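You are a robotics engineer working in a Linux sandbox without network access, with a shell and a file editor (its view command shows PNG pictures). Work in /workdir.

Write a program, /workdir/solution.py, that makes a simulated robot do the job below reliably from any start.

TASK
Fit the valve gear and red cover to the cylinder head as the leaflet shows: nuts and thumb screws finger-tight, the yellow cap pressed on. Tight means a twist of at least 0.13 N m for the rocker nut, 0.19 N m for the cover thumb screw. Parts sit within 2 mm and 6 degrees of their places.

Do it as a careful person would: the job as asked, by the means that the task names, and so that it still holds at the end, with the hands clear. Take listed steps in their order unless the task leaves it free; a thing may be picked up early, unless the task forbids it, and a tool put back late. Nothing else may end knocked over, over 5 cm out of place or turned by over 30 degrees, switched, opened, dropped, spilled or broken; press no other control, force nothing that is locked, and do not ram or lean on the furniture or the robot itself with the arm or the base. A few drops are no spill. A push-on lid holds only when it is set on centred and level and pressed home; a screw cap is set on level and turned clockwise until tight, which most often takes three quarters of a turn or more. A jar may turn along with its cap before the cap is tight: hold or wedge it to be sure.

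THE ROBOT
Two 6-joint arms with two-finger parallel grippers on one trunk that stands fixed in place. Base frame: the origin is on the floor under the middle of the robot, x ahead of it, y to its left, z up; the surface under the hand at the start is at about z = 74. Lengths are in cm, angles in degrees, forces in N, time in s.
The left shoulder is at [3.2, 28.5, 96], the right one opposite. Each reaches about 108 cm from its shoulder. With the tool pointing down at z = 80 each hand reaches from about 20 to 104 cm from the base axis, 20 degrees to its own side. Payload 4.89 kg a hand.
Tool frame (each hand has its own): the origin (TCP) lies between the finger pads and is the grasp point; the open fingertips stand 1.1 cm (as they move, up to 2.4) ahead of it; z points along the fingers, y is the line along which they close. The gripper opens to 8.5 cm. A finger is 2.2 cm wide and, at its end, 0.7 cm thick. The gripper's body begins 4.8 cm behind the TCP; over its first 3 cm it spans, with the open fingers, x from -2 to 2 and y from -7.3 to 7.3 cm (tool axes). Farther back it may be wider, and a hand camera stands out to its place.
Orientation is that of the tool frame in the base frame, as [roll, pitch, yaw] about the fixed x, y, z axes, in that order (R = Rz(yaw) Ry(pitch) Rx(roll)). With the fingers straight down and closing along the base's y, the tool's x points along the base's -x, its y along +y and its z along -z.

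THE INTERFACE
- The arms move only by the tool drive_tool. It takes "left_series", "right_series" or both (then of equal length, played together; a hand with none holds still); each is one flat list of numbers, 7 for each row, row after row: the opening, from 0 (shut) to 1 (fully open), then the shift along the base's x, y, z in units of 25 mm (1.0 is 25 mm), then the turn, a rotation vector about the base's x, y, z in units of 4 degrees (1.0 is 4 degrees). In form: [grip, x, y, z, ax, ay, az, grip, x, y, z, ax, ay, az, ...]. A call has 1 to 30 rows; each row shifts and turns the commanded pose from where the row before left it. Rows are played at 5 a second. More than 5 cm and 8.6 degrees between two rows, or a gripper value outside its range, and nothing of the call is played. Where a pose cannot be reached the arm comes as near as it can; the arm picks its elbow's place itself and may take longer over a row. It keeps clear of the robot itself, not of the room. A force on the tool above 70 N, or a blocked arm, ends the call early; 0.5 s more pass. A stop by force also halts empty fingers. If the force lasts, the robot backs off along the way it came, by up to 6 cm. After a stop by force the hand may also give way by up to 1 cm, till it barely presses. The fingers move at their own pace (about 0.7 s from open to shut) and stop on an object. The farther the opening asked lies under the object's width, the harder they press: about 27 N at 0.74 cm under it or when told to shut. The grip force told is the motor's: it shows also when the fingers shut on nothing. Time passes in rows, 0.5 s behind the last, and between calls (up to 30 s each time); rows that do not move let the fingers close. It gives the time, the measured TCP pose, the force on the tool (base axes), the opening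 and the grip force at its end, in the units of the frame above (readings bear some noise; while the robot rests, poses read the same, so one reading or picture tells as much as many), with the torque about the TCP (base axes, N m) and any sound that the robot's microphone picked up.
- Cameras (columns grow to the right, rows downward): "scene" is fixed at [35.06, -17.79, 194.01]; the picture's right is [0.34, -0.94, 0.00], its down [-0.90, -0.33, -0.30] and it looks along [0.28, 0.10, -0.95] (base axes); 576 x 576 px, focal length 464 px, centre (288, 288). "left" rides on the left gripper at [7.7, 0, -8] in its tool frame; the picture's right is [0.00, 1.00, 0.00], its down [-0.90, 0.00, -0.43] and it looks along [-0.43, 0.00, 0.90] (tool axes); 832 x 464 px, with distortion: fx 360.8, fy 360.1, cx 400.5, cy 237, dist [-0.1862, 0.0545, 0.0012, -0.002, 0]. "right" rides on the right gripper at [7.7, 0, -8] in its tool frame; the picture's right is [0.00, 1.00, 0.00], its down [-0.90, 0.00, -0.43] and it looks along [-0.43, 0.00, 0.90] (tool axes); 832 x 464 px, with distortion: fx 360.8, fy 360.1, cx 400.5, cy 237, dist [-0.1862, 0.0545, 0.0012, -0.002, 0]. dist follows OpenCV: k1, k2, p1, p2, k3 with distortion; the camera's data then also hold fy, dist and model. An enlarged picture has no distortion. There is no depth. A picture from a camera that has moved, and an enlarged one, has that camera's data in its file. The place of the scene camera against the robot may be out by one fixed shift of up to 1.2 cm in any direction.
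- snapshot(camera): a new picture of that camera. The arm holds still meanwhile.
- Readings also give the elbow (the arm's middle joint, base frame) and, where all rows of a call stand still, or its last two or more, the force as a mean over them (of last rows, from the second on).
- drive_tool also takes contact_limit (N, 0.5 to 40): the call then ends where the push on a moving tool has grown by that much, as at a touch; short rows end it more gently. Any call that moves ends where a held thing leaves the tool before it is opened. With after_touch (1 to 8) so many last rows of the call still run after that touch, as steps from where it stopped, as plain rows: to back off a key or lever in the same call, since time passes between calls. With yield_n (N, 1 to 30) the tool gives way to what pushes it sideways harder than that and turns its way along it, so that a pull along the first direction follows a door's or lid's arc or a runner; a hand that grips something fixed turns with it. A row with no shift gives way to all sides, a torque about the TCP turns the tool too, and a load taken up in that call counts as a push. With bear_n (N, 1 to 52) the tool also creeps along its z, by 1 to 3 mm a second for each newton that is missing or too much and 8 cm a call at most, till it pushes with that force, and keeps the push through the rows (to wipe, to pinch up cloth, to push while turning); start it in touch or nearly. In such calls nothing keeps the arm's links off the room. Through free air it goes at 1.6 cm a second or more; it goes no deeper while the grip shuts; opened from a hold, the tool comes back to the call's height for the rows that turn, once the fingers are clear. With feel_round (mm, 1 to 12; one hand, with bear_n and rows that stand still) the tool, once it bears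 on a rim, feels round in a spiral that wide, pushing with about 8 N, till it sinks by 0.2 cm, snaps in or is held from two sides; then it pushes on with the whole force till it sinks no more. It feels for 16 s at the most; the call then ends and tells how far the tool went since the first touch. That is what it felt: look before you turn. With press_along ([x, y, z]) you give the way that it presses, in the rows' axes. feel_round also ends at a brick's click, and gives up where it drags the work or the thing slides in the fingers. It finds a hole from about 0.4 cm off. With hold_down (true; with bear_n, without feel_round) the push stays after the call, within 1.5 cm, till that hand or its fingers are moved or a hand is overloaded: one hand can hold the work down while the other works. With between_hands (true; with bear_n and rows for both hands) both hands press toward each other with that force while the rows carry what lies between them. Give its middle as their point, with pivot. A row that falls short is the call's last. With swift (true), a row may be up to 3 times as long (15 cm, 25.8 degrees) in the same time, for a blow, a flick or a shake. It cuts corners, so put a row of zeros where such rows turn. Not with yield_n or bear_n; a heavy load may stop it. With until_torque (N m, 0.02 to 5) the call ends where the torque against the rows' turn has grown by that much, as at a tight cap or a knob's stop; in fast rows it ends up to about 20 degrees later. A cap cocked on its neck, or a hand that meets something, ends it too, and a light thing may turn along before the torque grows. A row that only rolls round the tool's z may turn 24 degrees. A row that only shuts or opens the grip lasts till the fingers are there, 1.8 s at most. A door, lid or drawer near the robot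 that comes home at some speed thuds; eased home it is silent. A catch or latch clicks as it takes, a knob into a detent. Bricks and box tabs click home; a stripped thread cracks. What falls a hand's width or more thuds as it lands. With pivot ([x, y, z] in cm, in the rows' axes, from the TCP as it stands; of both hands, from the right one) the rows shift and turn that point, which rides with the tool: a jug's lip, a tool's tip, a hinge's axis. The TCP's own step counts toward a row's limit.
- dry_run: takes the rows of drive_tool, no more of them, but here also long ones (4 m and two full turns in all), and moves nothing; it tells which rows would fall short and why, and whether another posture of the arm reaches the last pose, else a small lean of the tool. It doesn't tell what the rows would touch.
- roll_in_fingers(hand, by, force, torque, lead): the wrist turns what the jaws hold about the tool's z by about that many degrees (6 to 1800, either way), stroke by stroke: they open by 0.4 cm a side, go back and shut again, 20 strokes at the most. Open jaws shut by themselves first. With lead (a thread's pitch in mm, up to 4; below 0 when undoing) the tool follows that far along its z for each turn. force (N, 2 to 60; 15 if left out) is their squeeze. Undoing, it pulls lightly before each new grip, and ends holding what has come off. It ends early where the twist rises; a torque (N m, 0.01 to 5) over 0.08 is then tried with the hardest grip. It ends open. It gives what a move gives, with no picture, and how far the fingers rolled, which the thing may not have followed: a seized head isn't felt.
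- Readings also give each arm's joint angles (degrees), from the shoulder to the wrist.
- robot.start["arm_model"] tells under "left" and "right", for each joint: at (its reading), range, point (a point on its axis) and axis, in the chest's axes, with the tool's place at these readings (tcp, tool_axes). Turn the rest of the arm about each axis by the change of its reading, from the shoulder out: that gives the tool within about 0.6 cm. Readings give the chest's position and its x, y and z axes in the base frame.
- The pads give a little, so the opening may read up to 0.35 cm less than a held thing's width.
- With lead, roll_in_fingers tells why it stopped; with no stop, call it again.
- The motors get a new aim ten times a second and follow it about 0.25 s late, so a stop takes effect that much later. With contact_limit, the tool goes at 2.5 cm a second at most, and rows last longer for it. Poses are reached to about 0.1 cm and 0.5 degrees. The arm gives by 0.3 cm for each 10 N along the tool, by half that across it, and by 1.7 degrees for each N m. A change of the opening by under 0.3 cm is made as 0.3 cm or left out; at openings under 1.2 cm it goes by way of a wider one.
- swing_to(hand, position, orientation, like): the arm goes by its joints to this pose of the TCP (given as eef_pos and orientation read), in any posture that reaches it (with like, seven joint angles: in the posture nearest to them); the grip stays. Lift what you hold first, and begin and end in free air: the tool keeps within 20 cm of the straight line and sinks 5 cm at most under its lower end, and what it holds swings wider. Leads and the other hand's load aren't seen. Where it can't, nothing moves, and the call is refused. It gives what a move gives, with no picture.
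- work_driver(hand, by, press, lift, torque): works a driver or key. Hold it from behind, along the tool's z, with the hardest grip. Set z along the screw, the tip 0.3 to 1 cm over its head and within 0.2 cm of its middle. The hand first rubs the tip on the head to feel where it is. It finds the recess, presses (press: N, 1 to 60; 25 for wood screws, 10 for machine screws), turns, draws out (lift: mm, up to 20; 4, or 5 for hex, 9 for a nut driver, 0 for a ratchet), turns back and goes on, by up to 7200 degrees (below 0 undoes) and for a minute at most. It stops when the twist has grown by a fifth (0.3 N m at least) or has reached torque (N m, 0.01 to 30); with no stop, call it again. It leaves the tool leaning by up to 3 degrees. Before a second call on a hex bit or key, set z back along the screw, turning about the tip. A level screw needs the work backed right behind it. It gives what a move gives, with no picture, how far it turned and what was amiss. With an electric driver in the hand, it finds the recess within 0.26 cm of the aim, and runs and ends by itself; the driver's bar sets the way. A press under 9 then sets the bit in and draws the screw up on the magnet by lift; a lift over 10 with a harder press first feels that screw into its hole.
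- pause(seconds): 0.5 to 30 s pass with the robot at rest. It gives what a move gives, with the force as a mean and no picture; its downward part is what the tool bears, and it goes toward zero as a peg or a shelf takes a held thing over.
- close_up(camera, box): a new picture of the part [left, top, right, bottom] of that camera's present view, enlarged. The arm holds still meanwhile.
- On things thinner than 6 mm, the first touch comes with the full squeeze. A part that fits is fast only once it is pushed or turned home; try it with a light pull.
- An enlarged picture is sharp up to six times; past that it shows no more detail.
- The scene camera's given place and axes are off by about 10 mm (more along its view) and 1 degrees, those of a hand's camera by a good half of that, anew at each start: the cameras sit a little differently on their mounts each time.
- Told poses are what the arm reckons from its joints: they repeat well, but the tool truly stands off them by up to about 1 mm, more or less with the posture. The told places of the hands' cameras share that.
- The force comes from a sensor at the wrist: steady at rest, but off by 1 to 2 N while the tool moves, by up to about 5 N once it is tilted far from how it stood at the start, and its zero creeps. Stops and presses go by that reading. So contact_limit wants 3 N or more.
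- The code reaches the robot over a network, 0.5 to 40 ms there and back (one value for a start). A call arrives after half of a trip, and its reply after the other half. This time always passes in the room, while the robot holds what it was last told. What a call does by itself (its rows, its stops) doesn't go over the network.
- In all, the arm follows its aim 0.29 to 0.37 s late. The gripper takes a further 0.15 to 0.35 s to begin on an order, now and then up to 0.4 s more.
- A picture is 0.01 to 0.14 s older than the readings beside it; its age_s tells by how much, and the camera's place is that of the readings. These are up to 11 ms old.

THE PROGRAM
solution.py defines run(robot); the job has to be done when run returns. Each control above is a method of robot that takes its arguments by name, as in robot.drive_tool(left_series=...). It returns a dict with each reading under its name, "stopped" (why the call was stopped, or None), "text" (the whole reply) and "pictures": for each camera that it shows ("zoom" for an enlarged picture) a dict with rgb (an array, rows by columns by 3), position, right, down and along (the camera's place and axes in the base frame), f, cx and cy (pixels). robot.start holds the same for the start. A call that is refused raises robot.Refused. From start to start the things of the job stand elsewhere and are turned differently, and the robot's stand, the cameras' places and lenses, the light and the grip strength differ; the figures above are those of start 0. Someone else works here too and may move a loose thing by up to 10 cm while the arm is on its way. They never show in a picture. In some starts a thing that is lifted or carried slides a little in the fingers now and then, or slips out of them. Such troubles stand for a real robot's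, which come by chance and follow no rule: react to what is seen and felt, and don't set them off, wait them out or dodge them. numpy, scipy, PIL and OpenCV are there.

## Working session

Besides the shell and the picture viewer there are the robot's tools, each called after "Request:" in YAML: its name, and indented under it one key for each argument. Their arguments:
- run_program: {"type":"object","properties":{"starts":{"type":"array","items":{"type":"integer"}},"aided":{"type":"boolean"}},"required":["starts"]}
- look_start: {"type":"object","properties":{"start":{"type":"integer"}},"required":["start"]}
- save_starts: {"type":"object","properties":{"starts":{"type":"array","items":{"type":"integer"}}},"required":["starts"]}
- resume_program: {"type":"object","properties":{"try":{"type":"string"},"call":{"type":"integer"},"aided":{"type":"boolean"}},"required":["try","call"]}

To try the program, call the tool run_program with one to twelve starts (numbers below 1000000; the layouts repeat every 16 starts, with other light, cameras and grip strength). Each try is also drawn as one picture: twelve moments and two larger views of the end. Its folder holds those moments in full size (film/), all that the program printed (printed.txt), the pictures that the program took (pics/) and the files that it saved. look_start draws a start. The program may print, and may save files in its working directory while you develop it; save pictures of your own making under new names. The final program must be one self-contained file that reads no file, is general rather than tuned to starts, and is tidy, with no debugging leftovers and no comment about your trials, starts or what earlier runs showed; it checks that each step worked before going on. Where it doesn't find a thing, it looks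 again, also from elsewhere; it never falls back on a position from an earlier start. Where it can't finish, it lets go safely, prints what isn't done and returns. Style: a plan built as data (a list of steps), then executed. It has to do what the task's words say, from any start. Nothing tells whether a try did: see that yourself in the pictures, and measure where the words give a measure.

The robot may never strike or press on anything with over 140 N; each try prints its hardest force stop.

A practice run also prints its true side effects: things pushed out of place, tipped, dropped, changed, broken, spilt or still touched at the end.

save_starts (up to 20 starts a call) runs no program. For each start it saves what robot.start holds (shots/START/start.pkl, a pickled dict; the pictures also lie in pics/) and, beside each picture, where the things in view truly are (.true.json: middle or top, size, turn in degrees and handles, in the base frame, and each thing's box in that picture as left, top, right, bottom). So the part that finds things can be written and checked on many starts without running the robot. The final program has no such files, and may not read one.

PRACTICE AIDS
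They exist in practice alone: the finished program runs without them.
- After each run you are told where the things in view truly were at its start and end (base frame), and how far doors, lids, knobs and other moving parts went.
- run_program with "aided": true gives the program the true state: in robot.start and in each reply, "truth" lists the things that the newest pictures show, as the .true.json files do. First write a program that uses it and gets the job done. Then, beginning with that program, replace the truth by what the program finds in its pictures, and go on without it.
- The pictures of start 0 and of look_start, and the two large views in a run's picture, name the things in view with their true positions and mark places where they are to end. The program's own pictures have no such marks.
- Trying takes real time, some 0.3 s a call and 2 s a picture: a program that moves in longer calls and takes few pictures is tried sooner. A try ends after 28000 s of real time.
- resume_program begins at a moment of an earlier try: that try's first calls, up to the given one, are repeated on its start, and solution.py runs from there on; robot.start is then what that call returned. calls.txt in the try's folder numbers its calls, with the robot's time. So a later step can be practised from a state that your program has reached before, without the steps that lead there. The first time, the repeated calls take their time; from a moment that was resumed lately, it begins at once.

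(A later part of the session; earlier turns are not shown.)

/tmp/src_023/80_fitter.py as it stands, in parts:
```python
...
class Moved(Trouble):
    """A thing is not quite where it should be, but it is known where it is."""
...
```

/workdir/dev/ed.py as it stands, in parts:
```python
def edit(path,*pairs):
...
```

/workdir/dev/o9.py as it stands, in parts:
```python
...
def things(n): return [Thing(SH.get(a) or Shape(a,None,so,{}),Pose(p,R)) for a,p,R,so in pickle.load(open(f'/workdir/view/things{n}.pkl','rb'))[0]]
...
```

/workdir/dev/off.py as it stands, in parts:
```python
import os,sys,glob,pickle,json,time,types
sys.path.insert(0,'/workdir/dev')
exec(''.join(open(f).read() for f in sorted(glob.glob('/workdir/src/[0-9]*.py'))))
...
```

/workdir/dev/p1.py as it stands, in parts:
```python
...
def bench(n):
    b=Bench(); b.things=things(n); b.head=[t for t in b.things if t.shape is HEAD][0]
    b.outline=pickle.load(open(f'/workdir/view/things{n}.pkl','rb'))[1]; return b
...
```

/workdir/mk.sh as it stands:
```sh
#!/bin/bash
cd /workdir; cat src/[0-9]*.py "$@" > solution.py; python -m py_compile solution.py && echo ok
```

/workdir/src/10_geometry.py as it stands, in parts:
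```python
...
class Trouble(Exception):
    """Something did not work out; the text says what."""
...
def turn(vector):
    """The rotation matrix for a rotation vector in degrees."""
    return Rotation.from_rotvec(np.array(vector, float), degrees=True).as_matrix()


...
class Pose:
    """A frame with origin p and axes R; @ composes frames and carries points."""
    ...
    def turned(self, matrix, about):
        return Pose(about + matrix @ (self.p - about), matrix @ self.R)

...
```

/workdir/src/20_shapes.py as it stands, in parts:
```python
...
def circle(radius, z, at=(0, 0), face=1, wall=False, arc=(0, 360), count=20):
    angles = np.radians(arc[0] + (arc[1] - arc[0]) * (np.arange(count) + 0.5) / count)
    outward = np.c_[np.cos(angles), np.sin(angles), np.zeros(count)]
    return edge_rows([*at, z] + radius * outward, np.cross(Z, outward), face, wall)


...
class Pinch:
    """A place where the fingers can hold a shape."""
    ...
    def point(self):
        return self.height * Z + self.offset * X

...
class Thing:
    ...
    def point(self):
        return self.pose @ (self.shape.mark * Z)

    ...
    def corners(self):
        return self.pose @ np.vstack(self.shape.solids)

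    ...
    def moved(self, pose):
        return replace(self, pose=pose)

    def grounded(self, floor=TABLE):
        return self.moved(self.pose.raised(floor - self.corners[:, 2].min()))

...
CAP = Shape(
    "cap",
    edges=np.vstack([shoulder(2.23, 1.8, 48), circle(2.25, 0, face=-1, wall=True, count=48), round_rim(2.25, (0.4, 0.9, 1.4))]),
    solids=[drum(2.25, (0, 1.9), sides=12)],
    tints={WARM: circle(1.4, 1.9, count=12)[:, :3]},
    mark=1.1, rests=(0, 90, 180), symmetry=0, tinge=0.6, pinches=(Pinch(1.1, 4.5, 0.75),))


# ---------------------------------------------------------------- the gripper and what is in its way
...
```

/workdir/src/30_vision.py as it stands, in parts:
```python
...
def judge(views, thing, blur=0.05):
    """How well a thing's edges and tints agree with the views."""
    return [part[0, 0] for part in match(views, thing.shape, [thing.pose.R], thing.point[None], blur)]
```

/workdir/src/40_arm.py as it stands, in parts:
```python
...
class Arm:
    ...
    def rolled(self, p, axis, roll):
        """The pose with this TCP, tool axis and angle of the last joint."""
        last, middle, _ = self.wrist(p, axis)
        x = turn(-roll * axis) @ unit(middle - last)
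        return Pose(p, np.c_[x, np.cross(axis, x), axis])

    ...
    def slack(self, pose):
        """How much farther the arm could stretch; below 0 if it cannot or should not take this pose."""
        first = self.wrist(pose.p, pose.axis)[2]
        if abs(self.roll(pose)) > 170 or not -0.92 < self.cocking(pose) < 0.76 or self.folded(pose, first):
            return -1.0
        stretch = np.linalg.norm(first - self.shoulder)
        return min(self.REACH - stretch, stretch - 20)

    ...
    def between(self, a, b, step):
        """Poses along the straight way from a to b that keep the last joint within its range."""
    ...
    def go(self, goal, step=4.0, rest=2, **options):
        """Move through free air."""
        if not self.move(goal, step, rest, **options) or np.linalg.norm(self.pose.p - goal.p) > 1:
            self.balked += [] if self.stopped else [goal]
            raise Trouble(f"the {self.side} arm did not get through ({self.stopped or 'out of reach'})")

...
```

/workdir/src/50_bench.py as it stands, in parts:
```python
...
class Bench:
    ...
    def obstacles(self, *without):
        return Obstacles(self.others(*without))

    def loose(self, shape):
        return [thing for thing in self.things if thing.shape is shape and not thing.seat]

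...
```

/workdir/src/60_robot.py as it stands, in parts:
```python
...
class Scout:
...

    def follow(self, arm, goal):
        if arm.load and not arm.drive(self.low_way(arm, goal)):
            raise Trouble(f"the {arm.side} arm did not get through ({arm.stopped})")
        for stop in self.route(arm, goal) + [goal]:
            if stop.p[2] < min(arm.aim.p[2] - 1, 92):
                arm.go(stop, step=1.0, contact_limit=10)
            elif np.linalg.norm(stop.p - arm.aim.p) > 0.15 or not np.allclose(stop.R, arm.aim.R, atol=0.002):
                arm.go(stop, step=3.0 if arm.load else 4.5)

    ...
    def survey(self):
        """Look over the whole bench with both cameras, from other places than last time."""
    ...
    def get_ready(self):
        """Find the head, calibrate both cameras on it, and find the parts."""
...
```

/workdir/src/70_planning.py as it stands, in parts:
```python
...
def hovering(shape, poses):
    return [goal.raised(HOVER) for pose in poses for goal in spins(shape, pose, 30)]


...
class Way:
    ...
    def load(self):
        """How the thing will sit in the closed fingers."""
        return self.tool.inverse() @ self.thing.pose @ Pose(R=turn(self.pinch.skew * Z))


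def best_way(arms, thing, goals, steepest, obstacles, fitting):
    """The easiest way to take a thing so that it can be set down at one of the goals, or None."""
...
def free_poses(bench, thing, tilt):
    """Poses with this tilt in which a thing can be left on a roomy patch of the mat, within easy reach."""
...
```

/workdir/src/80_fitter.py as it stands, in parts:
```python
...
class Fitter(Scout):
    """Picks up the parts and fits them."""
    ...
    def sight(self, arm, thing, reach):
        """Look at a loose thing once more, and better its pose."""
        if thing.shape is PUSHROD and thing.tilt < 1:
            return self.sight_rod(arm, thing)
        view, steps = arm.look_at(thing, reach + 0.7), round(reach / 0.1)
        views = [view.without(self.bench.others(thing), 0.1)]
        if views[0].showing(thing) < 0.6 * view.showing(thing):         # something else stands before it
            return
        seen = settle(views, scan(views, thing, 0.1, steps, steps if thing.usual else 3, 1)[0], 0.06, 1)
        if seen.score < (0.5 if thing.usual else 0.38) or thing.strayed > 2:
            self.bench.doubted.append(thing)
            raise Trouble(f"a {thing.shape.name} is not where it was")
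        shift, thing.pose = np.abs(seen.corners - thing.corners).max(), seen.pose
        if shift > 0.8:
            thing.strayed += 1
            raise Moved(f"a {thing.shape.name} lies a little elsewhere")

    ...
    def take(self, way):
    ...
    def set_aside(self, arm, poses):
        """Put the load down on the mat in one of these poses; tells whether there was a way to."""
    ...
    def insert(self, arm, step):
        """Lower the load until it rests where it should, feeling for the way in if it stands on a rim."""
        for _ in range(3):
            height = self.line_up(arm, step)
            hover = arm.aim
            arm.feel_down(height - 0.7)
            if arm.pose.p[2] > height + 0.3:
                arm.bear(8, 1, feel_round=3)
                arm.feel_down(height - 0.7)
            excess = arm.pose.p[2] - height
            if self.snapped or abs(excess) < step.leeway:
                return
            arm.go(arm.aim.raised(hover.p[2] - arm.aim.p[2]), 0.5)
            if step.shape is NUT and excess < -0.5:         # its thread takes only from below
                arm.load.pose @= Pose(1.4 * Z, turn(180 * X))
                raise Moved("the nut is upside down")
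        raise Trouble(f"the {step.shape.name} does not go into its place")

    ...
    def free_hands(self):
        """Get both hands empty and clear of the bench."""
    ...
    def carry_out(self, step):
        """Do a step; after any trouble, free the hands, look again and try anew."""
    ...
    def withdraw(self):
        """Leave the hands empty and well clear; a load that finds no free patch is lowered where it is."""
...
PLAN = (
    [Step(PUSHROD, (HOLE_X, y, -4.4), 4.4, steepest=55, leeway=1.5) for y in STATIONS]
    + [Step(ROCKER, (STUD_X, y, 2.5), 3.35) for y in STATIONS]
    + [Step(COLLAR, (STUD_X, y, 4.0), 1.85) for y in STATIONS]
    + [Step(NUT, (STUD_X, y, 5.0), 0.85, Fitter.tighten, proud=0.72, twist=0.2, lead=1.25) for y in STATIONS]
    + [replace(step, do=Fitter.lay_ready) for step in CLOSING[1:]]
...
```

```bash
cd /workdir; cat src/50_bench.py src/70_planning.py
```

```text
# ---------------------------------------------------------------- what stands on the bench

CELL = 0.25
ROWS, COLUMNS = span(28, 110, CELL), span(-70, 70, CELL)
CELLS = grid(ROWS, COLUMNS, [TABLE])
NEAR = ((28, 104), (-60, 60))       # where parts are sought
STOCK = {LEAFLET: 1, COVER: 1, BLOCK: 1, PUSHROD: 4, CAP: 1, ROCKER: 4, SCREW: 2, COLLAR: 4, NUT: 4}
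PARTS = (CAP, ROCKER, SCREW, COLLAR, NUT, PUSHROD)


def patches(marked, width, rim=0.0):
    """The cells of each patch of marked cells that is at least so wide, with a rim round it; the largest first."""
    image = marked.reshape(len(ROWS), len(COLUMNS)).astype(np.uint8)
    image = cv2.morphologyEx(image, cv2.MORPH_OPEN, np.ones([round(width / CELL)] * 2))
    count, labels = cv2.connectedComponents(cv2.dilate(image, np.ones([1 + round(2 * rim / CELL)] * 2)))
    return sorted((CELLS[labels.ravel() == label] for label in range(1, count)), key=len, reverse=True)


def enclosing(cells):
    """The centre, the size and the yaw of the smallest rectangle round some cells."""
    return cv2.minAreaRect(cells[:, :2].astype(np.float32))


def likeness(views, thing):
    """About 1 for a thing that is there, under 0.6 for one that is not."""
    edges, tints = judge(views, thing, 0.06 if views[0].close else 0.1)
    return edges / thing.shape.fair * min(1, 1.6 * tints)


def settle(views, thing, step, width=3):
    """Fit the place and the yaw of a rough match closely, and score it."""
    thing = refine(views, home_in(views, thing, step, 0.06, width), (0.3, 0.3, 0, 0, 0, 5), (0.2, 0.12, 0.08))
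    return replace(thing, score=likeness(views, thing))


class Bench:
    """What is known of the bench: its outline, and the things on it."""

    def __init__(self):
        self.head = None
        self.things = []
        self.outline = None
        self.doubted = []               # finds that may not lie as they seemed to from afar

    def others(self, *without):
        return [thing for thing in self.things if thing not in without]

    def obstacles(self, *without):
        return Obstacles(self.others(*without))

    def loose(self, shape):
        return [thing for thing in self.things if thing.shape is shape and not thing.seat]

    def lacking(self, shape):
        return STOCK[shape] - sum(thing.shape is shape for thing in self.things)

    def doubts(self, find):
        return sum(old.shape is find.shape and np.linalg.norm(old.point - find.point) < 2 for old in self.doubted)

    def burdened(self, thing):
        """Whether another part leans on this thing or lies across it."""
        return any(other.propped and (not thing.propped or other.point[2] > thing.point[2])
                   and Obstacles([thing]).gaps(other.skin).min() < 0.4
                   for shape in PARTS for other in self.loose(shape) if other is not thing and other.tilt > 1)

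    @property
    def work(self):
        """What the next part goes onto: the head, or the cover once that is on."""
        return next((thing for thing in self.things if thing.shape is COVER and thing.seat), self.head)

    def place_work(self, pose):
        self.head.pose = pose
        for thing in self.things:
            if thing.seat:
                thing.pose = pose @ thing.seat

    def inside(self, points):
        """How far points lie within the outline of the mat."""
        return -(points[:, :2] @ self.outline[:, :2].T + self.outline[:, 2]).max(1)

    def admit(self, views, finds, least):
        """Add the finds that score at least so well, the best first, but none that a better one accounts for."""
        for find in sorted(finds, key=lambda thing: -thing.score):
            double = any(np.linalg.norm(old.point - find.point) < 0.85 * pinch.width
                         for old in self.loose(find.shape) for pinch in find.shape.pinches[:1])
            if (find.score > least and self.lacking(find.shape) and not double
                    and self.obstacles().gaps(find.corners).min() > -0.6 and likeness(views, find) > 0.7 * least):
                self.things.append(find)
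                views[:] = [view.without([find]) for view in views]

    def discover(self, views, shapes, least):
        """Add the lacking things of these shapes that lie on the mat in their usual way."""
        bare, finds = [view.without(self.things) for view in views], []
        for shape in filter(self.lacking, shapes):
            step = np.clip(shape.radius / 18, 0.25, 0.9)
            points = tinted(bare, shape, NEAR, step)
            for guess in search(bare, shape, shape.rests[0], points[self.inside(points) > 0], step,
                                2 * self.lacking(shape) + 3, self.obstacles()):
                if not self.doubts(guess):
                    finds.append(settle(bare, guess, step / 2))
        self.admit(bare, finds, least)

    def hiding_places(self, views):
        """Where which parts may lie: where something unknown covers the mat, and on top of the work."""
        bare = [view.without(self.things) for view in views]
        covered = (tint_share(bare, MAT, CELLS + 0.5 * Z) < 0.55) & (self.inside(CELLS) > 0.5)
        unknown = [patch for patch in patches(covered, 0.5, 0.5) if np.abs(patch[:, 1]).max() < NEAR[1][1]
                   and np.mean(tint_share(bare, RED, patch + 0.5 * Z) > 0.5) < 0.15]
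        top, slender = self.work.shape.solids[0][:, 2].max(), PUSHROD if self.work is self.head else SCREW
        tops = [(self.work.pose @ grid(span(-x, x, CELL), side * span(0, y, CELL), [top]), shapes) for side in (-1, 1)
                for x, y, shapes in ((6, 11.5, (CAP, ROCKER, COLLAR, NUT)), (4.2, 9.8, [slender]))]     # the rim looks like rods
        return [(patch, PARTS) for patch in unknown[:5]] + tops

    def recognise(self, views, place, shape):
        """How close views may show a part at a place, however it lies; one that leans is sought by its foot."""
        guesses, finds, obstacles = [], [], self.obstacles()
        for tilt in (*shape.rests, *shape.leans):
            model = replace(shape, mark=0.5) if tilt in shape.leans and tilt < 90 else shape
            guesses += [home_in(views, guess, CELL / 2, CELL / 2, 2)
                        for guess in search(views, model, tilt, place, CELL, 2, obstacles)]
        guesses = sorted(guesses, key=lambda thing: -thing.score)[:8]
        if shape is ROCKER:                     # it looks much the same with its ends or its faces swapped
            guesses += [guess.moved(guess.pose.turned(turn(180 * axis), guess.pose @ (0.6, 0, 0.7)))
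                        for guess in guesses[:4] for axis in guess.pose.R.T]
        for guess in guesses:
            free = replace(refine(views, guess, (0.5, 0.5, 0.1, 8, 8, 8), (0.5, 0.3, 0.2, 0.12, 0.08, 0.06)), shape=shape)
            for find in [free] if free.propped else [refine(views, free.toppled(), (0.2, 0.2, 0, 0, 0, 3), (0.12, 0.06))]:
                if abs(find.corners[:, 2].min() - place[0, 2]) < 0.4 and Obstacles([find]).gaps(place + 0.5 * Z).min() < 0.2:
                    afloat = find.propped and obstacles.gaps(find.skin).min() > 0.6
                    finds.append(replace(find, score=likeness(views, find) - 0.1 * (afloat + self.doubts(find))))
        tint, probes = next(iter(shape.tints.items()))
        return [find for find in finds if np.nan_to_num(tint_share(views, tint, find.pose @ probes)).mean() >= shape.tinge]

    def discover_rods(self, views):
        """Add the pushrods that stand in the holes of their block."""
        rods = [Thing(PUSHROD, block.pose @ Pose((0, y, 0.6))) for block in self.loose(BLOCK) for y in BLOCK_HOLES]
        for rod in rods:
            rod.score = judge(views, rod, 0.1)[0]
        rods.sort(key=lambda rod: -rod.score)
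        self.things += [rod for rod in rods[:self.lacking(PUSHROD)] if rod.score > 0.19]

    def add_clutter(self, views, width, height, apart):
        """Note as boxes whatever else covers the mat, so far apart from known things and their shadows."""
        covered = tint_share([view.without(self.things) for view in views], MAT, CELLS) < 0.3
        for patch in patches(covered & (self.inside(CELLS) > 1) & (self.obstacles().gaps(CELLS, 9) > apart), width):
            centre, size, yaw = enclosing(patch)
            solid = box(*((-side / 2 - 0.5, side / 2 + 0.5) for side in size), (0, height))
            self.things.append(Thing(Shape("clutter", None, [solid], {}), Pose((*centre, TABLE), turn(yaw * Z))))

    def take_stock(self, views):
        """Find all that is not yet fitted anew, the big things first."""
        self.things = [thing for thing in self.things if thing.seat or thing.shape in (HEAD, LEAFLET)]
        mat = np.vstack(patches(tint_share(views, MAT, CELLS) > 0.5, 7))
        self.outline = ConvexHull(cv2.boxPoints(enclosing(mat))).equations
        for shape in (LEAFLET, COVER, BLOCK):
            self.discover(views, [shape], 0.62)
        self.discover_rods(views)
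        self.add_clutter(views, 5, 14, 1)
        self.discover(views, PARTS, 0.85)


# ---------------------------------------------------------------- choosing how to hold and place a thing

LOOK = 8.0          # the height over a grasp from which a thing is first looked at
HOVER = 0.3         # allows for the fingers' sweep as they open over the mat


def grasps(thing, fitting):
    """Ways to pinch a thing as it lies that keep the fingertips off its support: pinch, tool pose and drawback.

    For fitting, a thing is held by its first pinch, as near to the middle of the pads as may be,
    with its foot in sight of the camera.
    """
    corners, pinches = thing.corners, thing.shape.pinches
    floor = max(TABLE, corners[:, 2].min())
    for pinch in pinches[:1] if fitting else pinches:
        point, drawback = thing.pose @ pinch.point, (pinch is not pinches[0]) + abs(pinch.skew) / 25
        for closing in pinch.closings @ thing.pose.R.T:
            room = min(pinch.drop, point[2] - floor - 0.15 - (pinch.width / 2 + 1.1) * abs(closing[2]))
            for tilt in range(-48, 49, 8) if abs(closing[2]) < 0.6 else ():
                axis = turn(tilt * closing) @ unit(closing * closing[2] - Z)
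                across = np.cross(closing, axis)
                depths = {aside: min(pinch.drop, (room - (1.1 - aside) * abs(across[2])) / -axis[2])
                          for aside in (0, 0.35, 0.7, 0.9, -0.7)}       # toward the lower corner of the pads
                best = next((aside for aside in depths if depths[aside] > 0.5 * pinch.drop), 0.9)
                for aside in [best] if fitting else {best, 0, 0.7, -0.7}:
                    back = finger_reach(pinch.width) - min(depths[aside], pinch.past)
                    tool = Pose(point + np.copysign(1, across[2]) * aside * across - back * axis, np.c_[across, closing, axis])
                    in_hand = (tool.inverse() @ corners).min(0)
                    if depths[aside] > 0.15 and in_hand[2] > -4.3 and not (fitting and (tool.inverse() @ thing.pose.p)[0] < -1.5):
                        yield pinch, tool, drawback + (aside != best)


def spins(shape, pose, step=15):
    """The poses in which a shape looks the same as in this one."""
    return [pose @ Pose(R=turn(angle * Z)) for angle in range(0, 360, shape.symmetry or step)]


def hovering(shape, poses):
    return [goal.raised(HOVER) for pose in poses for goal in spins(shape, pose, 30)]


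def lean(tool):
    return angle_between(tool.axis, -Z)


def off_table(tool, opening):
    heights = gripper_skin(opening) @ tool.R[2] + tool.p[2] - TABLE
    return heights.min() > 0.05 and heights[-len(HAND_SKIN):].min() > 0.9


def count_alike(poses, tool, distance):
    """How many of the poses are turned much like this one, and stand over a place within that distance."""
    return sum(np.hypot(*(pose.p - tool.p)[:2]) < distance and np.linalg.norm(turn_vector(pose.R @ tool.R.T)) < 25
               for pose in poses)


def strain(arm, tool):
    """How awkward a pose is for an arm; infinite if it cannot get there from above."""
    slack = min(arm.slack(tool), arm.slack(tool.raised(LOOK)))
    if slack < 0.7 or count_alike(arm.balked, tool, 12):
        return np.inf
    return (max(0, 1 - slack / 4) + (lean(tool) / 30) ** 2 + (tool.R[2, 1] / 0.25) ** 2 + (arm.roll(tool) / 130) ** 2
            + max(0, -arm.sign * tool.p[1] / 25) ** 2 + 1.5 * count_alike(arm.mishaps, tool, 2))


def crowding(arm, tool, opening, obstacles):
    """How near the hand comes to other things; infinite if it would touch them."""
    body = arm.body(tool, gripper_skin(opening))
    hand = body[len(gripper_skin(opening)) - len(HAND_SKIN):]
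    gap = min(obstacles.gaps(body, 1.5).min(), obstacles.gaps(hand, 2.0).min() - 0.5, hand[:, 2].min() - TABLE - 0.8)
    return np.inf if gap < 0.1 or body[:, 2].min() < TABLE + 0.05 else 1.5 * (1 - gap / 1.5) ** 2


def best_placing(arm, load, pinch, goals, steepest, obstacles, bound=np.inf):
    """The cost and the goal that suit a load best; the goal is None if none costs under bound."""
    tools, best = [(goal @ load.inverse(), goal) for goal in goals if -goal.R[2] @ load.R[2] > np.cos(np.radians(steepest))], None
    options = [(strain(arm, tool), tool, goal) for tool, goal in tools if off_table(tool, pinch.opening)]
    for cost, tool, goal in sorted(options, key=lambda option: option[0]):
        if cost >= bound:
            break
        cost += crowding(arm, tool, pinch.opening, obstacles)
        if cost < bound:
            bound, best = cost, goal
    return bound, best


@dataclass
class Way:
    """A way to pick up a thing."""
    arm: Arm
    thing: Thing
    pinch: Pinch
    tool: Pose

    @property
    def load(self):
        """How the thing will sit in the closed fingers."""
        return self.tool.inverse() @ self.thing.pose @ Pose(R=turn(self.pinch.skew * Z))


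def best_way(arms, thing, goals, steepest, obstacles, fitting):
    """The easiest way to take a thing so that it can be set down at one of the goals, or None."""
    ups, options = np.reshape([goal.R[2] for goal in goals], (-1, 3)), []
    for (pinch, tool, drawback), arm in product(grasps(thing, fitting), arms):
        way = Way(arm, thing, pinch, tool)
        if (np.any(-ups @ way.load.R[2] > np.cos(np.radians(steepest))) and off_table(tool, pinch.opening)
                and (arm.at_ease(tool) or not fitting)):
            options.append((strain(arm, tool) + drawback, way))
    bound, best = np.inf, None
    for cost, way in sorted(options, key=lambda option: option[0]):
        if cost >= bound:
            break
        cost += crowding(way.arm, way.tool, way.pinch.opening, obstacles)
        if cost < bound:
            eyes = [(way.tool.raised(height) @ way.arm.mount).p for height in (LOOK, 2)]
            cost += sum(2.0 for eye in eyes if not obstacles.in_sight(thing.point, eye))
            placing, goal = best_placing(way.arm, way.load, way.pinch, goals, steepest, obstacles, bound - cost)
            if goal:
                bound, best = cost + placing, way
    return best


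def release_tilts(thing):
    """The tilts with which a thing may be let go, the best first; it drops the last bit into a rest."""
    rests = thing.shape.rests[:thing.shape.rests.index(thing.rest) + 1]
    return [rest + short * np.sign(thing.tilt - rest)
            for rest in rests for short in (0, 22) if short <= abs(thing.tilt - rest)]


def free_poses(bench, thing, tilt):
    """Poses with this tilt in which a thing can be left on a roomy patch of the mat, within easy reach."""
    spots, obstacles = grid(span(40, 70, 2), span(-44, 44, 2), [TABLE]), bench.obstacles(thing)
    room = np.minimum(obstacles.gaps(spots, 16), bench.inside(spots))
    distance = np.linalg.norm(spots - thing.point, axis=1)
    merit = np.minimum(room, 8 + 0.5 * thing.shape.radius) - 0.02 * distance - 3 * (distance < 10)
    poses = []
    for _ in range(3):
        spot = spots[merit.argmax()]
        merit[np.linalg.norm(spots - spot, axis=1) < 8] = -np.inf
        for sample, yaw in product(thing.shape.lying(tilt), range(0, 360, 30)):
            left = sample.moved(sample.pose.turned(turn(yaw * Z), sample.middle).shifted((spot - sample.middle) * (1, 1, 0)))
            if min(obstacles.gaps(left.skin).min(), bench.inside(left.corners).min()) > 1:
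                poses.append(left.pose)
    return poses
```

```bash
cd /workdir; cat dev/flip.py | head -40; cat dev/scramble.py | head -60; python - <<'E'
import sys; sys.path.insert(0,'/workdir/dev'); from ed import edit
edit('src/60_robot.py',('''    def follow(self, arm, goal):
        if arm.load and''','''    def follow(self, arm, goal):
        easy = arm.rolled(np.array([50, 25 * arm.sign, max(105, arm.aim.p[2])]), -Z, 0)
        for pose in arm.between(arm.aim, easy, 1.0)[:4]:
            if arm.slack(arm.aim) < 0:              # it has come to rest just past a limit
                arm.go(pose, contact_limit=10)
        if arm.load and'''))
edit('src/20_shapes.py',('''pinches=(Pinch(1.1, 4.5, 0.75),))
''','''pinches=(Pinch(1.1, 4.5, 0.75),))
CAP_MOUTH = replace(CAP, edges=np.vstack([circle(1.7, 0.95 + 0.95 * face, face=face, count=40) for face in (1, -1)]))
'''))
edit('src/80_fitter.py',('''        if shift > 0.8:
            thing.strayed += 1
''','''        if thing.shape is CAP and thing.rest != 90 and reach > 1:       # only its mouth tells which way up it is
            if (judge(views, Thing(CAP_MOUTH, seen.pose), 0.06)[0] > 0.3) == thing.usual:
                thing.pose = thing.flipped().pose
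                raise Moved("the cap lies the other way up")
        if shift > 0.8:
            thing.strayed += 1
'''),('''                arm.load.pose @= Pose(1.4 * Z, turn(180 * X))
''','''                arm.load = arm.load.flipped()
'''))
edit('src/20_shapes.py',('''    def grounded(self''','''    def flipped(self):
        """The thing the other way up."""
        return self.moved(self.pose.turned(turn(180 * self.pose.R[:, 0]), self.corners.mean(0)))

    def grounded(self'''))
E
```

```text
def run(robot):
    s=robot.start
    print({k:v for k,v in s.items() if k.startswith('left')})
    for g in (0.19,0.5,1.0):
        r=robot.dry_run(left_series=[g,0,0,0,0,0,0]); print('DRY',g,{k:v for k,v in r.items() if k!='pictures'})
    r=robot.dry_run(left_series=[.19,0,0,1,0,0,0]*5); print('DRY up',r['text'])
    for g in (0.19,0.3,0.5,0.7,1.0):
        r=robot.drive_tool(left_series=[g,0,0,0,0,0,0]); print(g,r['left_eef_pos'],r['left_orientation'],r['left_joint angles'],r['stopped'])
        if r['stopped']: print(r['text']); break

# ---- scramble test (development only)
def _pick(self,shape,rng):
    step=next(s for s in PLAN if s.shape is shape)
    for thing in rng.permutation(self.bench.loose(shape)):
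        if way:=self.way_to_fit(step,thing,thing.pose):
            self.take(replace(way,thing=thing)); return way.arm
    raise Trouble('no way')
def _drop(self,shape,rng,deck=False):
    arm=_pick(self,shape,rng); clear=self.clearance(arm); H=self.bench.head; O=self.bench.obstacles(H)
    for _ in range(2000):
        p=H.pose@np.array([rng.uniform(-10,10),rng.uniform(-18,18),-DECK]); g=Obstacles([H]).gaps(p[None]+.5*Z)[0]
        if deck: p=H.pose@np.array([rng.uniform(-4,-3),rng.uniform(-8,8),3])
        elif not 1<g<2.5 or O.gaps(p[None],9)[0]<5: continue
        tool=Pose(p,pointing_down(rng.uniform(-180,180),rng.uniform(-70,70))); held=arm.load.moved(tool@arm.load.pose)
        goal=tool.shifted(p-held.middle+rng.uniform(3,10)*Z)
        if clear(goal) and arm.slack(goal.raised(10))>2 and abs(arm.roll(goal))<120 and arm.sign*p[1]>-15: break
    else: goal=arm.aim
    self.travel(arm,goal); at=arm.held.middle; arm.load=None; arm.set_opening(arm.opening+2); arm.go(arm.aim.raised(8))
    self.bench.things.append(Thing(Shape('clutter',None,[box((-3,3),(-3,3),(0,2))],{}),Pose((*at[:2],TABLE))))
    print('dropped',shape.name,at.round())
def _tip(self,thing,tilt):
    poses=free_poses(self.bench,thing,tilt)
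    way=best_way(self.arms,thing,hovering(thing.shape,poses),70,self.bench.obstacles(thing),fitting=False)
    if not way: raise Trouble('no way to tip')
    self.take(way); self.set_aside(way.arm,poses); t=self.bench.things[-1]; print('tipped',t.shape.name,t.point.round(),'to %.0f'%t.tilt); return t
_take=Fitter.take
def _tk(self,way):
    if not way.thing.usual and way.thing.tilt>1 or way.pinch is not way.thing.shape.pinches[0]:
        print('{take %s tilt %.0f pinch %.1f lean %.0f v%d}'%(way.thing.shape.name,way.thing.tilt,way.pinch.width,lean(way.tool),NV[0]),end=' ')
    _take(self,way)
Fitter.take=_tk
def _short(self,arm,step):
    thing,arm.load=arm.held,None; self.bench.things.append(thing)
    arm.roll_by(200,torque=step.twist,lead=step.lead); arm.go(arm.aim.raised(5),1.5); return arm,thing
for _s in PLAN[12:16]: _s.finish=_short
def _run(robot):
    f=Fitter(robot); f.get_ready(); rng=np.random.default_rng(int(f.bench.head.pose.p[0]*1000)); TAG[0]='t:'
    near=lambda shape: min(f.bench.loose(shape),key=lambda t:t.point[0])
    def nut():
        t=_tip(f,near(NUT),90)
        if rng.random()<.6: _tip(f,t,180)
    jobs=[nut,lambda:_tip(f,near(SCREW),180),lambda:_drop(f,PUSHROD,rng,rng.random()<.25),lambda:_drop(f,rng.choice([COLLAR,COLLAR,NUT,ROCKER]),rng)]
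    for job in jobs:
        try: job()
        except Trouble as e: print('set-up failed:',e); f.free_hands(); f.survey()
    print('call',NC[0]); f.survey()
    for step in PLAN[:17]:
        try: f.carry_out(step)
        except Trouble as e: print('FAILED',e); f.free_hands()
    _save(f,17); print('=>',[(t.shape.name,round(t.tilt)) for s in PARTS for t in f.bench.loose(s)]); f.withdraw()
```

```bash
cd /workdir; sed -n 1,80p dev/dbg.py; cat > dev/capflip.py <<'E'

def _tip(self,thing,tilt):
    poses=free_poses(self.bench,thing,tilt)
    way=best_way(self.arms,thing,hovering(thing.shape,poses),70,self.bench.obstacles(thing),fitting=False)
    if not way: raise Trouble('no way to tip')
    self.take(way); self.set_aside(way.arm,poses); t=self.bench.things[-1]; print('tipped',t.shape.name,t.point.round(),'to %.0f'%t.tilt); return t
_judge=judge
def judge(views,thing,blur=0.05):
    r=_judge(views,thing,blur)
    if thing.shape is CAP_MOUTH: print('mouth %.2f tilt %.0f'%(r[0],thing.tilt))
    return r
def run(robot):
    f=Fitter(robot); f.get_ready()
    try:
        t=_tip(f,f.bench.loose(CAP)[0],90); _tip(f,t,180)
    except Trouble as e: print('set-up failed:',e); f.free_hands()
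    f.survey(); print([(t.point.round(),round(t.tilt)) for t in f.bench.loose(CAP)])
    for step in (PLAN[17],PLAN[18],PLAN[21]):
        try: f.carry_out(step); print('done',step.shape.name)
        except Trouble as e: print('FAILED',e); f.free_hands()
    f.withdraw()
E
./mk.sh dev/capflip.py
```

```text
# ---- debug wrapper (development only)
import pickle as _pk, time as _time, io as _io, base64 as _b64, sys as _sys
np.set_printoptions(precision=2,suppress=True,linewidth=200)
TAG=['']; NV=[0]; NC=[0]; RESUME=None; UNTIL=99; TRUTH=[None]
_SH={s.name:s for s in (HEAD,*STOCK)}
def _trace(*a):
    with open('trace.txt','a') as f: print(*a,file=f)
def _log(e):
    with open('log.pkl','ab') as f: _pk.dump(e,f)
_vinit=View.__init__
def _view(self,picture,arm,close):
    _vinit(self,picture,arm,close)
    who=[f.f_code.co_name for f in (_sys._getframe(k) for k in (2,3,4))]
    who=[w for w in who if w not in('look','look_at','_w','_inspect')][0]
    _log(dict(tag=TAG[0]+who,close=close,side=arm.side,p=arm.pose.p,R=arm.pose.R,opening=arm.opening,mount=(arm.mount.p,arm.mount.R),mat=arm.mat,
        pic={k:v for k,v in picture.items() if k!='rgb'},png=cv2.imencode('.png',self.photo.rgb,[cv2.IMWRITE_PNG_COMPRESSION,1])[1]))
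    self.index=NV[0]; NV[0]+=1; _trace('  view',self.index,who)
View.__init__=_view
_refine=refine
def refine(views,thing,*a,**k):
    out=_refine(views,thing,*a,**k); name=thing.shape.name; P=out.pose
    if len(views)==1 or _sys._getframe(2).f_code.co_name=='sight':
        with open('fits.pkl','ab') as f: _pk.dump((views[-1].index,name,P.p,P.R),f)
        if TAG[0]:
            _trace('    fit',name,P.p,'yaw %.1f axis'%P.yaw,P.axis,'moved',P.p-thing.pose.p,'edges %.2f'%judge(views,out,.1)[0])
    return out
_sl=sight_load
def sight_load(arm):
    a=arm.load; _sl(arm); b=arm.load; d=np.abs(a.corners-b.corners).max()
    _trace('    load',b.point,'shift',b.point-a.point,'turn',turn_vector(b.pose.R@a.pose.R.T).round(1))
    if d>.25: print('  slide',a.shape.name,NV[0]-1,b.point-a.point,turn_vector(b.pose.R@a.pose.R.T).round(1))
class _Proxy:
    def __init__(s,robot): s._r=robot; s.start=robot.start; s.Refused=robot.Refused
    def __getattr__(s,name):
        def call(**k):
            NC[0]+=1
            r=getattr(s._r,name)(**k)
            if r.get('truth'): TRUTH[0]=r['truth']
            if name not in('close_up','snapshot'):
                side=k.get('hand') or ('left' if 'left_series' in k else 'right')
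                rows=np.reshape(k.get(side+'_series',np.zeros(7)),(-1,7))
                _trace(NC[0],name[:5],side[0],len(rows),np.round(rows[:,1:4].sum(0)*2.5,2),{a:b for a,b in k.items() if 'series' not in a and a!='hand'} or '',
                    '->',r[side+'_eef_pos'],r[side+'_orientation'],'F',r[side+'_wrist_force'],'M',r[side+'_moment'],'w',r[side+'_grip_width'],(r['stopped'] or '')[:60],
                    *[l for l in r['text'].split('\n') if ':' in l and not l.startswith(('left','right','chest','time','stopped'))],'t',r['time_s'])
            return r
        return call
class _P(_pk.Pickler):
    def persistent_id(s,o):
        if isinstance(o,_Proxy): return 'robot'
        if isinstance(o,Shape) and _SH.get(o.name) is o: return o.name
        if isinstance(o,Step): return next(k for k,p in enumerate(PLAN) if p is o)
        if isinstance(o,Pinch): return next((sh.name,k) for sh in _SH.values() for k,p in enumerate(sh.pinches) if p is o)
        if isinstance(o,type) and globals().get(o.__name__) is o and o.__module__==Pose.__module__: return ('class',o.__name__,0)
def _load(data,robot):
    class U(_pk.Unpickler):
        def persistent_load(s,i):
            if i=='robot': return robot
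            if isinstance(i,int): return PLAN[i]
            if isinstance(i,tuple): return globals()[i[1]] if len(i)==3 else _SH[i[0]].pinches[i[1]]
            return _SH[i]
    return U(_io.BytesIO(data)).load()
def _save(fitter,k):
    with open(f'state_{k:02d}.pkl','wb') as f: _P(f,protocol=4).dump((fitter,k,NC[0]))
class _Done(BaseException): pass
_fit=Fitter.carry_out
def _w(self,step):
    k=next(i for i,s in enumerate(PLAN) if s is step); _save(self,k)
    if k>=UNTIL: raise _Done
    TAG[0]=f'{k}:'; _trace('==== step',k,step.shape.name,'call',NC[0]); print(f'[{k}]',end='')
    return _fit(self,step)
_sv=Scout.survey
def _survey(self):
    _sv(self); b=self.bench; print('(survey c%d v%d lacks %s)'%(NC[0],NV[0],' '.join(s.name for s in STOCK for _ in range(b.lacking(s)))),end=' ')
    _trace('   stock',*['\n      %s %s %s %.2f'%(t.shape.name,t.point,t.pose.axis if t.tilt>1 else '',t.score) for t in b.things if t.shape.pinches and not t.seat])
    if TRUTH[0]: _trace('   truth',*['\n      %s'%({k:v for k,v in t.items() if k in ('name','centre','size','turn')},) for t in TRUTH[0]])
Scout.survey=_survey
_rc=Bench.recognise
def _recognise(self,views,place,shape):
ok
```

```bash
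cd /workdir; tail -n 25 solution.py; ls runs | tail -n 3
```

```text
        print("All parts are fitted.")
    except (Trouble, robot.Refused) as trouble:
        print(f"Stopped: {trouble}. Not fitted: {', '.join(step.shape.name for step in steps if step.do is Fitter.fit)}.")
    fitter.withdraw()

def _tip(self,thing,tilt):
    poses=free_poses(self.bench,thing,tilt)
    way=best_way(self.arms,thing,hovering(thing.shape,poses),70,self.bench.obstacles(thing),fitting=False)
    if not way: raise Trouble('no way to tip')
    self.take(way); self.set_aside(way.arm,poses); t=self.bench.things[-1]; print('tipped',t.shape.name,t.point.round(),'to %.0f'%t.tilt); return t
_judge=judge
def judge(views,thing,blur=0.05):
    r=_judge(views,thing,blur)
    if thing.shape is CAP_MOUTH: print('mouth %.2f tilt %.0f'%(r[0],thing.tilt))
    return r
def run(robot):
    f=Fitter(robot); f.get_ready()
    try:
        t=_tip(f,f.bench.loose(CAP)[0],90); _tip(f,t,180)
    except Trouble as e: print('set-up failed:',e); f.free_hands()
    f.survey(); print([(t.point.round(),round(t.tilt)) for t in f.bench.loose(CAP)])
    for step in (PLAN[17],PLAN[18],PLAN[21]):
        try: f.carry_out(step); print('done',step.shape.name)
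        except Trouble as e: print('FAILED',e); f.free_hands()
    f.withdraw()
035_start137
035_start138
035_start139
```

Request:
run_program:
  starts: [136,3]
  aided: true

```text
start 136: the program ran to its end; ended at 706 s after 328 calls; force stops 0; side effects: none; picture: runs/036_start136/film.png
truly, at the start (base frame, cm): pushrod middle [75.8, 34.8, 78.2], turned -84.0 degrees; rocker arm middle [81.6, 3.8, 74.7], turned 166.0 degrees; pivot collar middle [53.3, 4.6, 74.5], turned -126.0 degrees; pushrod middle [76.2, 30.9, 78.2], turned -84.0 degrees; rocker arm middle [50.1, -8.8, 74.7], turned 138.0 degrees; pivot collar middle [67.7, 22.3, 74.5], turned 91.0 degrees; pushrod middle [76.6, 26.9, 78.2], turned -84.0 degrees; rocker arm middle [60.0, 24.3, 74.7], turned 37.0 degrees; pivot collar middle [90.6, 37.7, 74.5], turned 160.0 degrees; pushrod middle [77.0, 22.9, 78.2], turned -84.0 degrees; rocker arm middle [49.3, 25.8, 74.7], turned 119.0 degrees; pivot collar middle [61.9, 34.4, 74.5], turned 68.0 degrees; rocker cover middle [78.7, -39.2, 78.9], turned 107.0 degrees; rocker nut middle [62.6, -46.2, 74.7], turned 145.0 degrees; rocker nut middle [56.6, -49.0, 74.7], turned 77.0 degrees; rocker nut middle [52.1, -22.7, 74.7], turned -72.0 degrees
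truly, at the end (base frame, cm): pushrod middle [75.8, 34.8, 78.2], turned -84.0 degrees; rocker arm middle [81.6, 3.8, 74.7], turned 166.0 degrees; pivot collar middle [53.3, 4.6, 74.5], turned -126.0 degrees; pushrod middle [76.2, 30.9, 78.2], turned -84.0 degrees; rocker arm middle [50.1, -8.8, 74.7], turned 138.0 degrees; pivot collar middle [67.7, 22.3, 74.5], turned 91.0 degrees; pushrod middle [76.6, 26.9, 78.2], turned -84.0 degrees; rocker arm middle [60.0, 24.3, 74.7], turned 37.0 degrees; pivot collar middle [90.6, 37.7, 74.5], turned 160.0 degrees; pushrod middle [77.0, 22.9, 78.2], turned -84.0 degrees; rocker arm middle [49.3, 25.8, 74.7], turned 119.0 degrees; pivot collar middle [61.9, 34.4, 74.5], turned 68.0 degrees; rocker cover middle [66.9, -3.0, 84.7], turned 90.0 degrees; rocker nut middle [62.6, -46.2, 74.7], turned 145.0 degrees; rocker nut middle [56.6, -49.0, 74.7], turned 77.0 degrees; rocker nut middle [52.1, -22.7, 74.7], turned -72.0 degrees
mouth 0.02 tilt 0
tipped cap [ 52. -42.  76.] to 90
tipped cap [ 58. -34.  75.] to 180
[(array([ 58., -34.,  75.]), 0)]
done cap
done cover
mouth 0.80 tilt 0
Trying again: the cap lies the other way up.
mouth 0.91 tilt 180
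mouth -0.01 tilt 0
done cap

start 3: the program ran to its end; ended at 830 s after 355 calls; force stops 0; side effects: none; picture: runs/036_start3/film.png
truly, at the start (base frame, cm): pushrod middle [63.2, 38.1, 78.2], turned -78.0 degrees; rocker arm middle [44.4, 7.7, 74.7], turned 78.0 degrees; pivot collar middle [68.2, 5.8, 74.5], turned -74.0 degrees; pushrod middle [64.0, 34.2, 78.2], turned -78.0 degrees; rocker arm middle [39.6, 16.9, 74.7], turned 103.0 degrees; pivot collar middle [52.1, 34.4, 74.5], turned 105.0 degrees; pushrod middle [64.9, 30.3, 78.2], turned -78.0 degrees; rocker arm middle [76.8, 35.0, 74.7], turned 108.0 degrees; pivot collar middle [46.5, 2.3, 74.5], turned -151.0 degrees; pushrod middle [65.7, 26.3, 78.2], turned -78.0 degrees; rocker arm middle [39.0, -0.1, 74.7], turned 75.0 degrees; pivot collar middle [55.4, 24.8, 74.5], turned 29.0 degrees; rocker cover middle [58.7, -31.9, 78.9], turned -3.0 degrees; rocker nut middle [49.1, -21.2, 74.7], turned -89.0 degrees; rocker nut middle [41.5, -9.2, 74.7], turned 158.0 degrees; rocker nut middle [44.6, -16.5, 74.7], turned 51.0 degrees
truly, at the end (base frame, cm): pushrod middle [63.2, 38.1, 78.2], turned -78.0 degrees; rocker arm middle [44.4, 7.7, 74.7], turned 78.0 degrees; pivot collar middle [68.2, 5.8, 74.5], turned -74.0 degrees; pushrod middle [64.0, 34.2, 78.2], turned -78.0 degrees; rocker arm middle [39.6, 16.9, 74.7], turned 103.0 degrees; pivot collar middle [52.1, 34.4, 74.5], turned 105.0 degrees; pushrod middle [64.9, 30.3, 78.2], turned -78.0 degrees; rocker arm middle [76.8, 35.0, 74.7], turned 108.0 degrees; pivot collar middle [46.5, 2.3, 74.5], turned -151.0 degrees; pushrod middle [65.7, 26.3, 78.2], turned -78.0 degrees; rocker arm middle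 [39.0, -0.1, 74.7], turned 75.0 degrees; pivot collar middle [55.4, 24.8, 74.5], turned 29.0 degrees; rocker cover middle [57.1, -3.0, 84.7], turned 90.0 degrees; rocker nut middle [49.1, -21.2, 74.7], turned -89.0 degrees; rocker nut middle [41.5, -9.2, 74.7], turned 158.0 degrees; rocker nut middle [44.6, -16.5, 74.7], turned 51.0 degrees
mouth 0.01 tilt 0
tipped cap [ 40. -40.  76.] to 90
set-up failed: the left arm did not get through (out of reach)
[(array([ 40., -40.,  76.]), 90)]
done cap
done cover
mouth 0.87 tilt 0
Trying again: the cap lies the other way up.
mouth 0.91 tilt 180
mouth -0.00 tilt 0
done cap
```

```bash
cd /workdir; ./mk.sh; cp -r src src_bak_037; awk 'length>130' solution.py | wc -l; tail -n 14 solution.py
```

```text
ok
0
    + CLOSING)


def run(robot):
    fitter, steps = Fitter(robot), list(PLAN)
    try:
        fitter.get_ready()
        while steps:
            fitter.carry_out(steps[0])
            steps.pop(0)
        print("All parts are fitted.")
    except (Trouble, robot.Refused) as trouble:
        print(f"Stopped: {trouble}. Not fitted: {', '.join(step.shape.name for step in steps if step.do is Fitter.fit)}.")
    fitter.withdraw()
```

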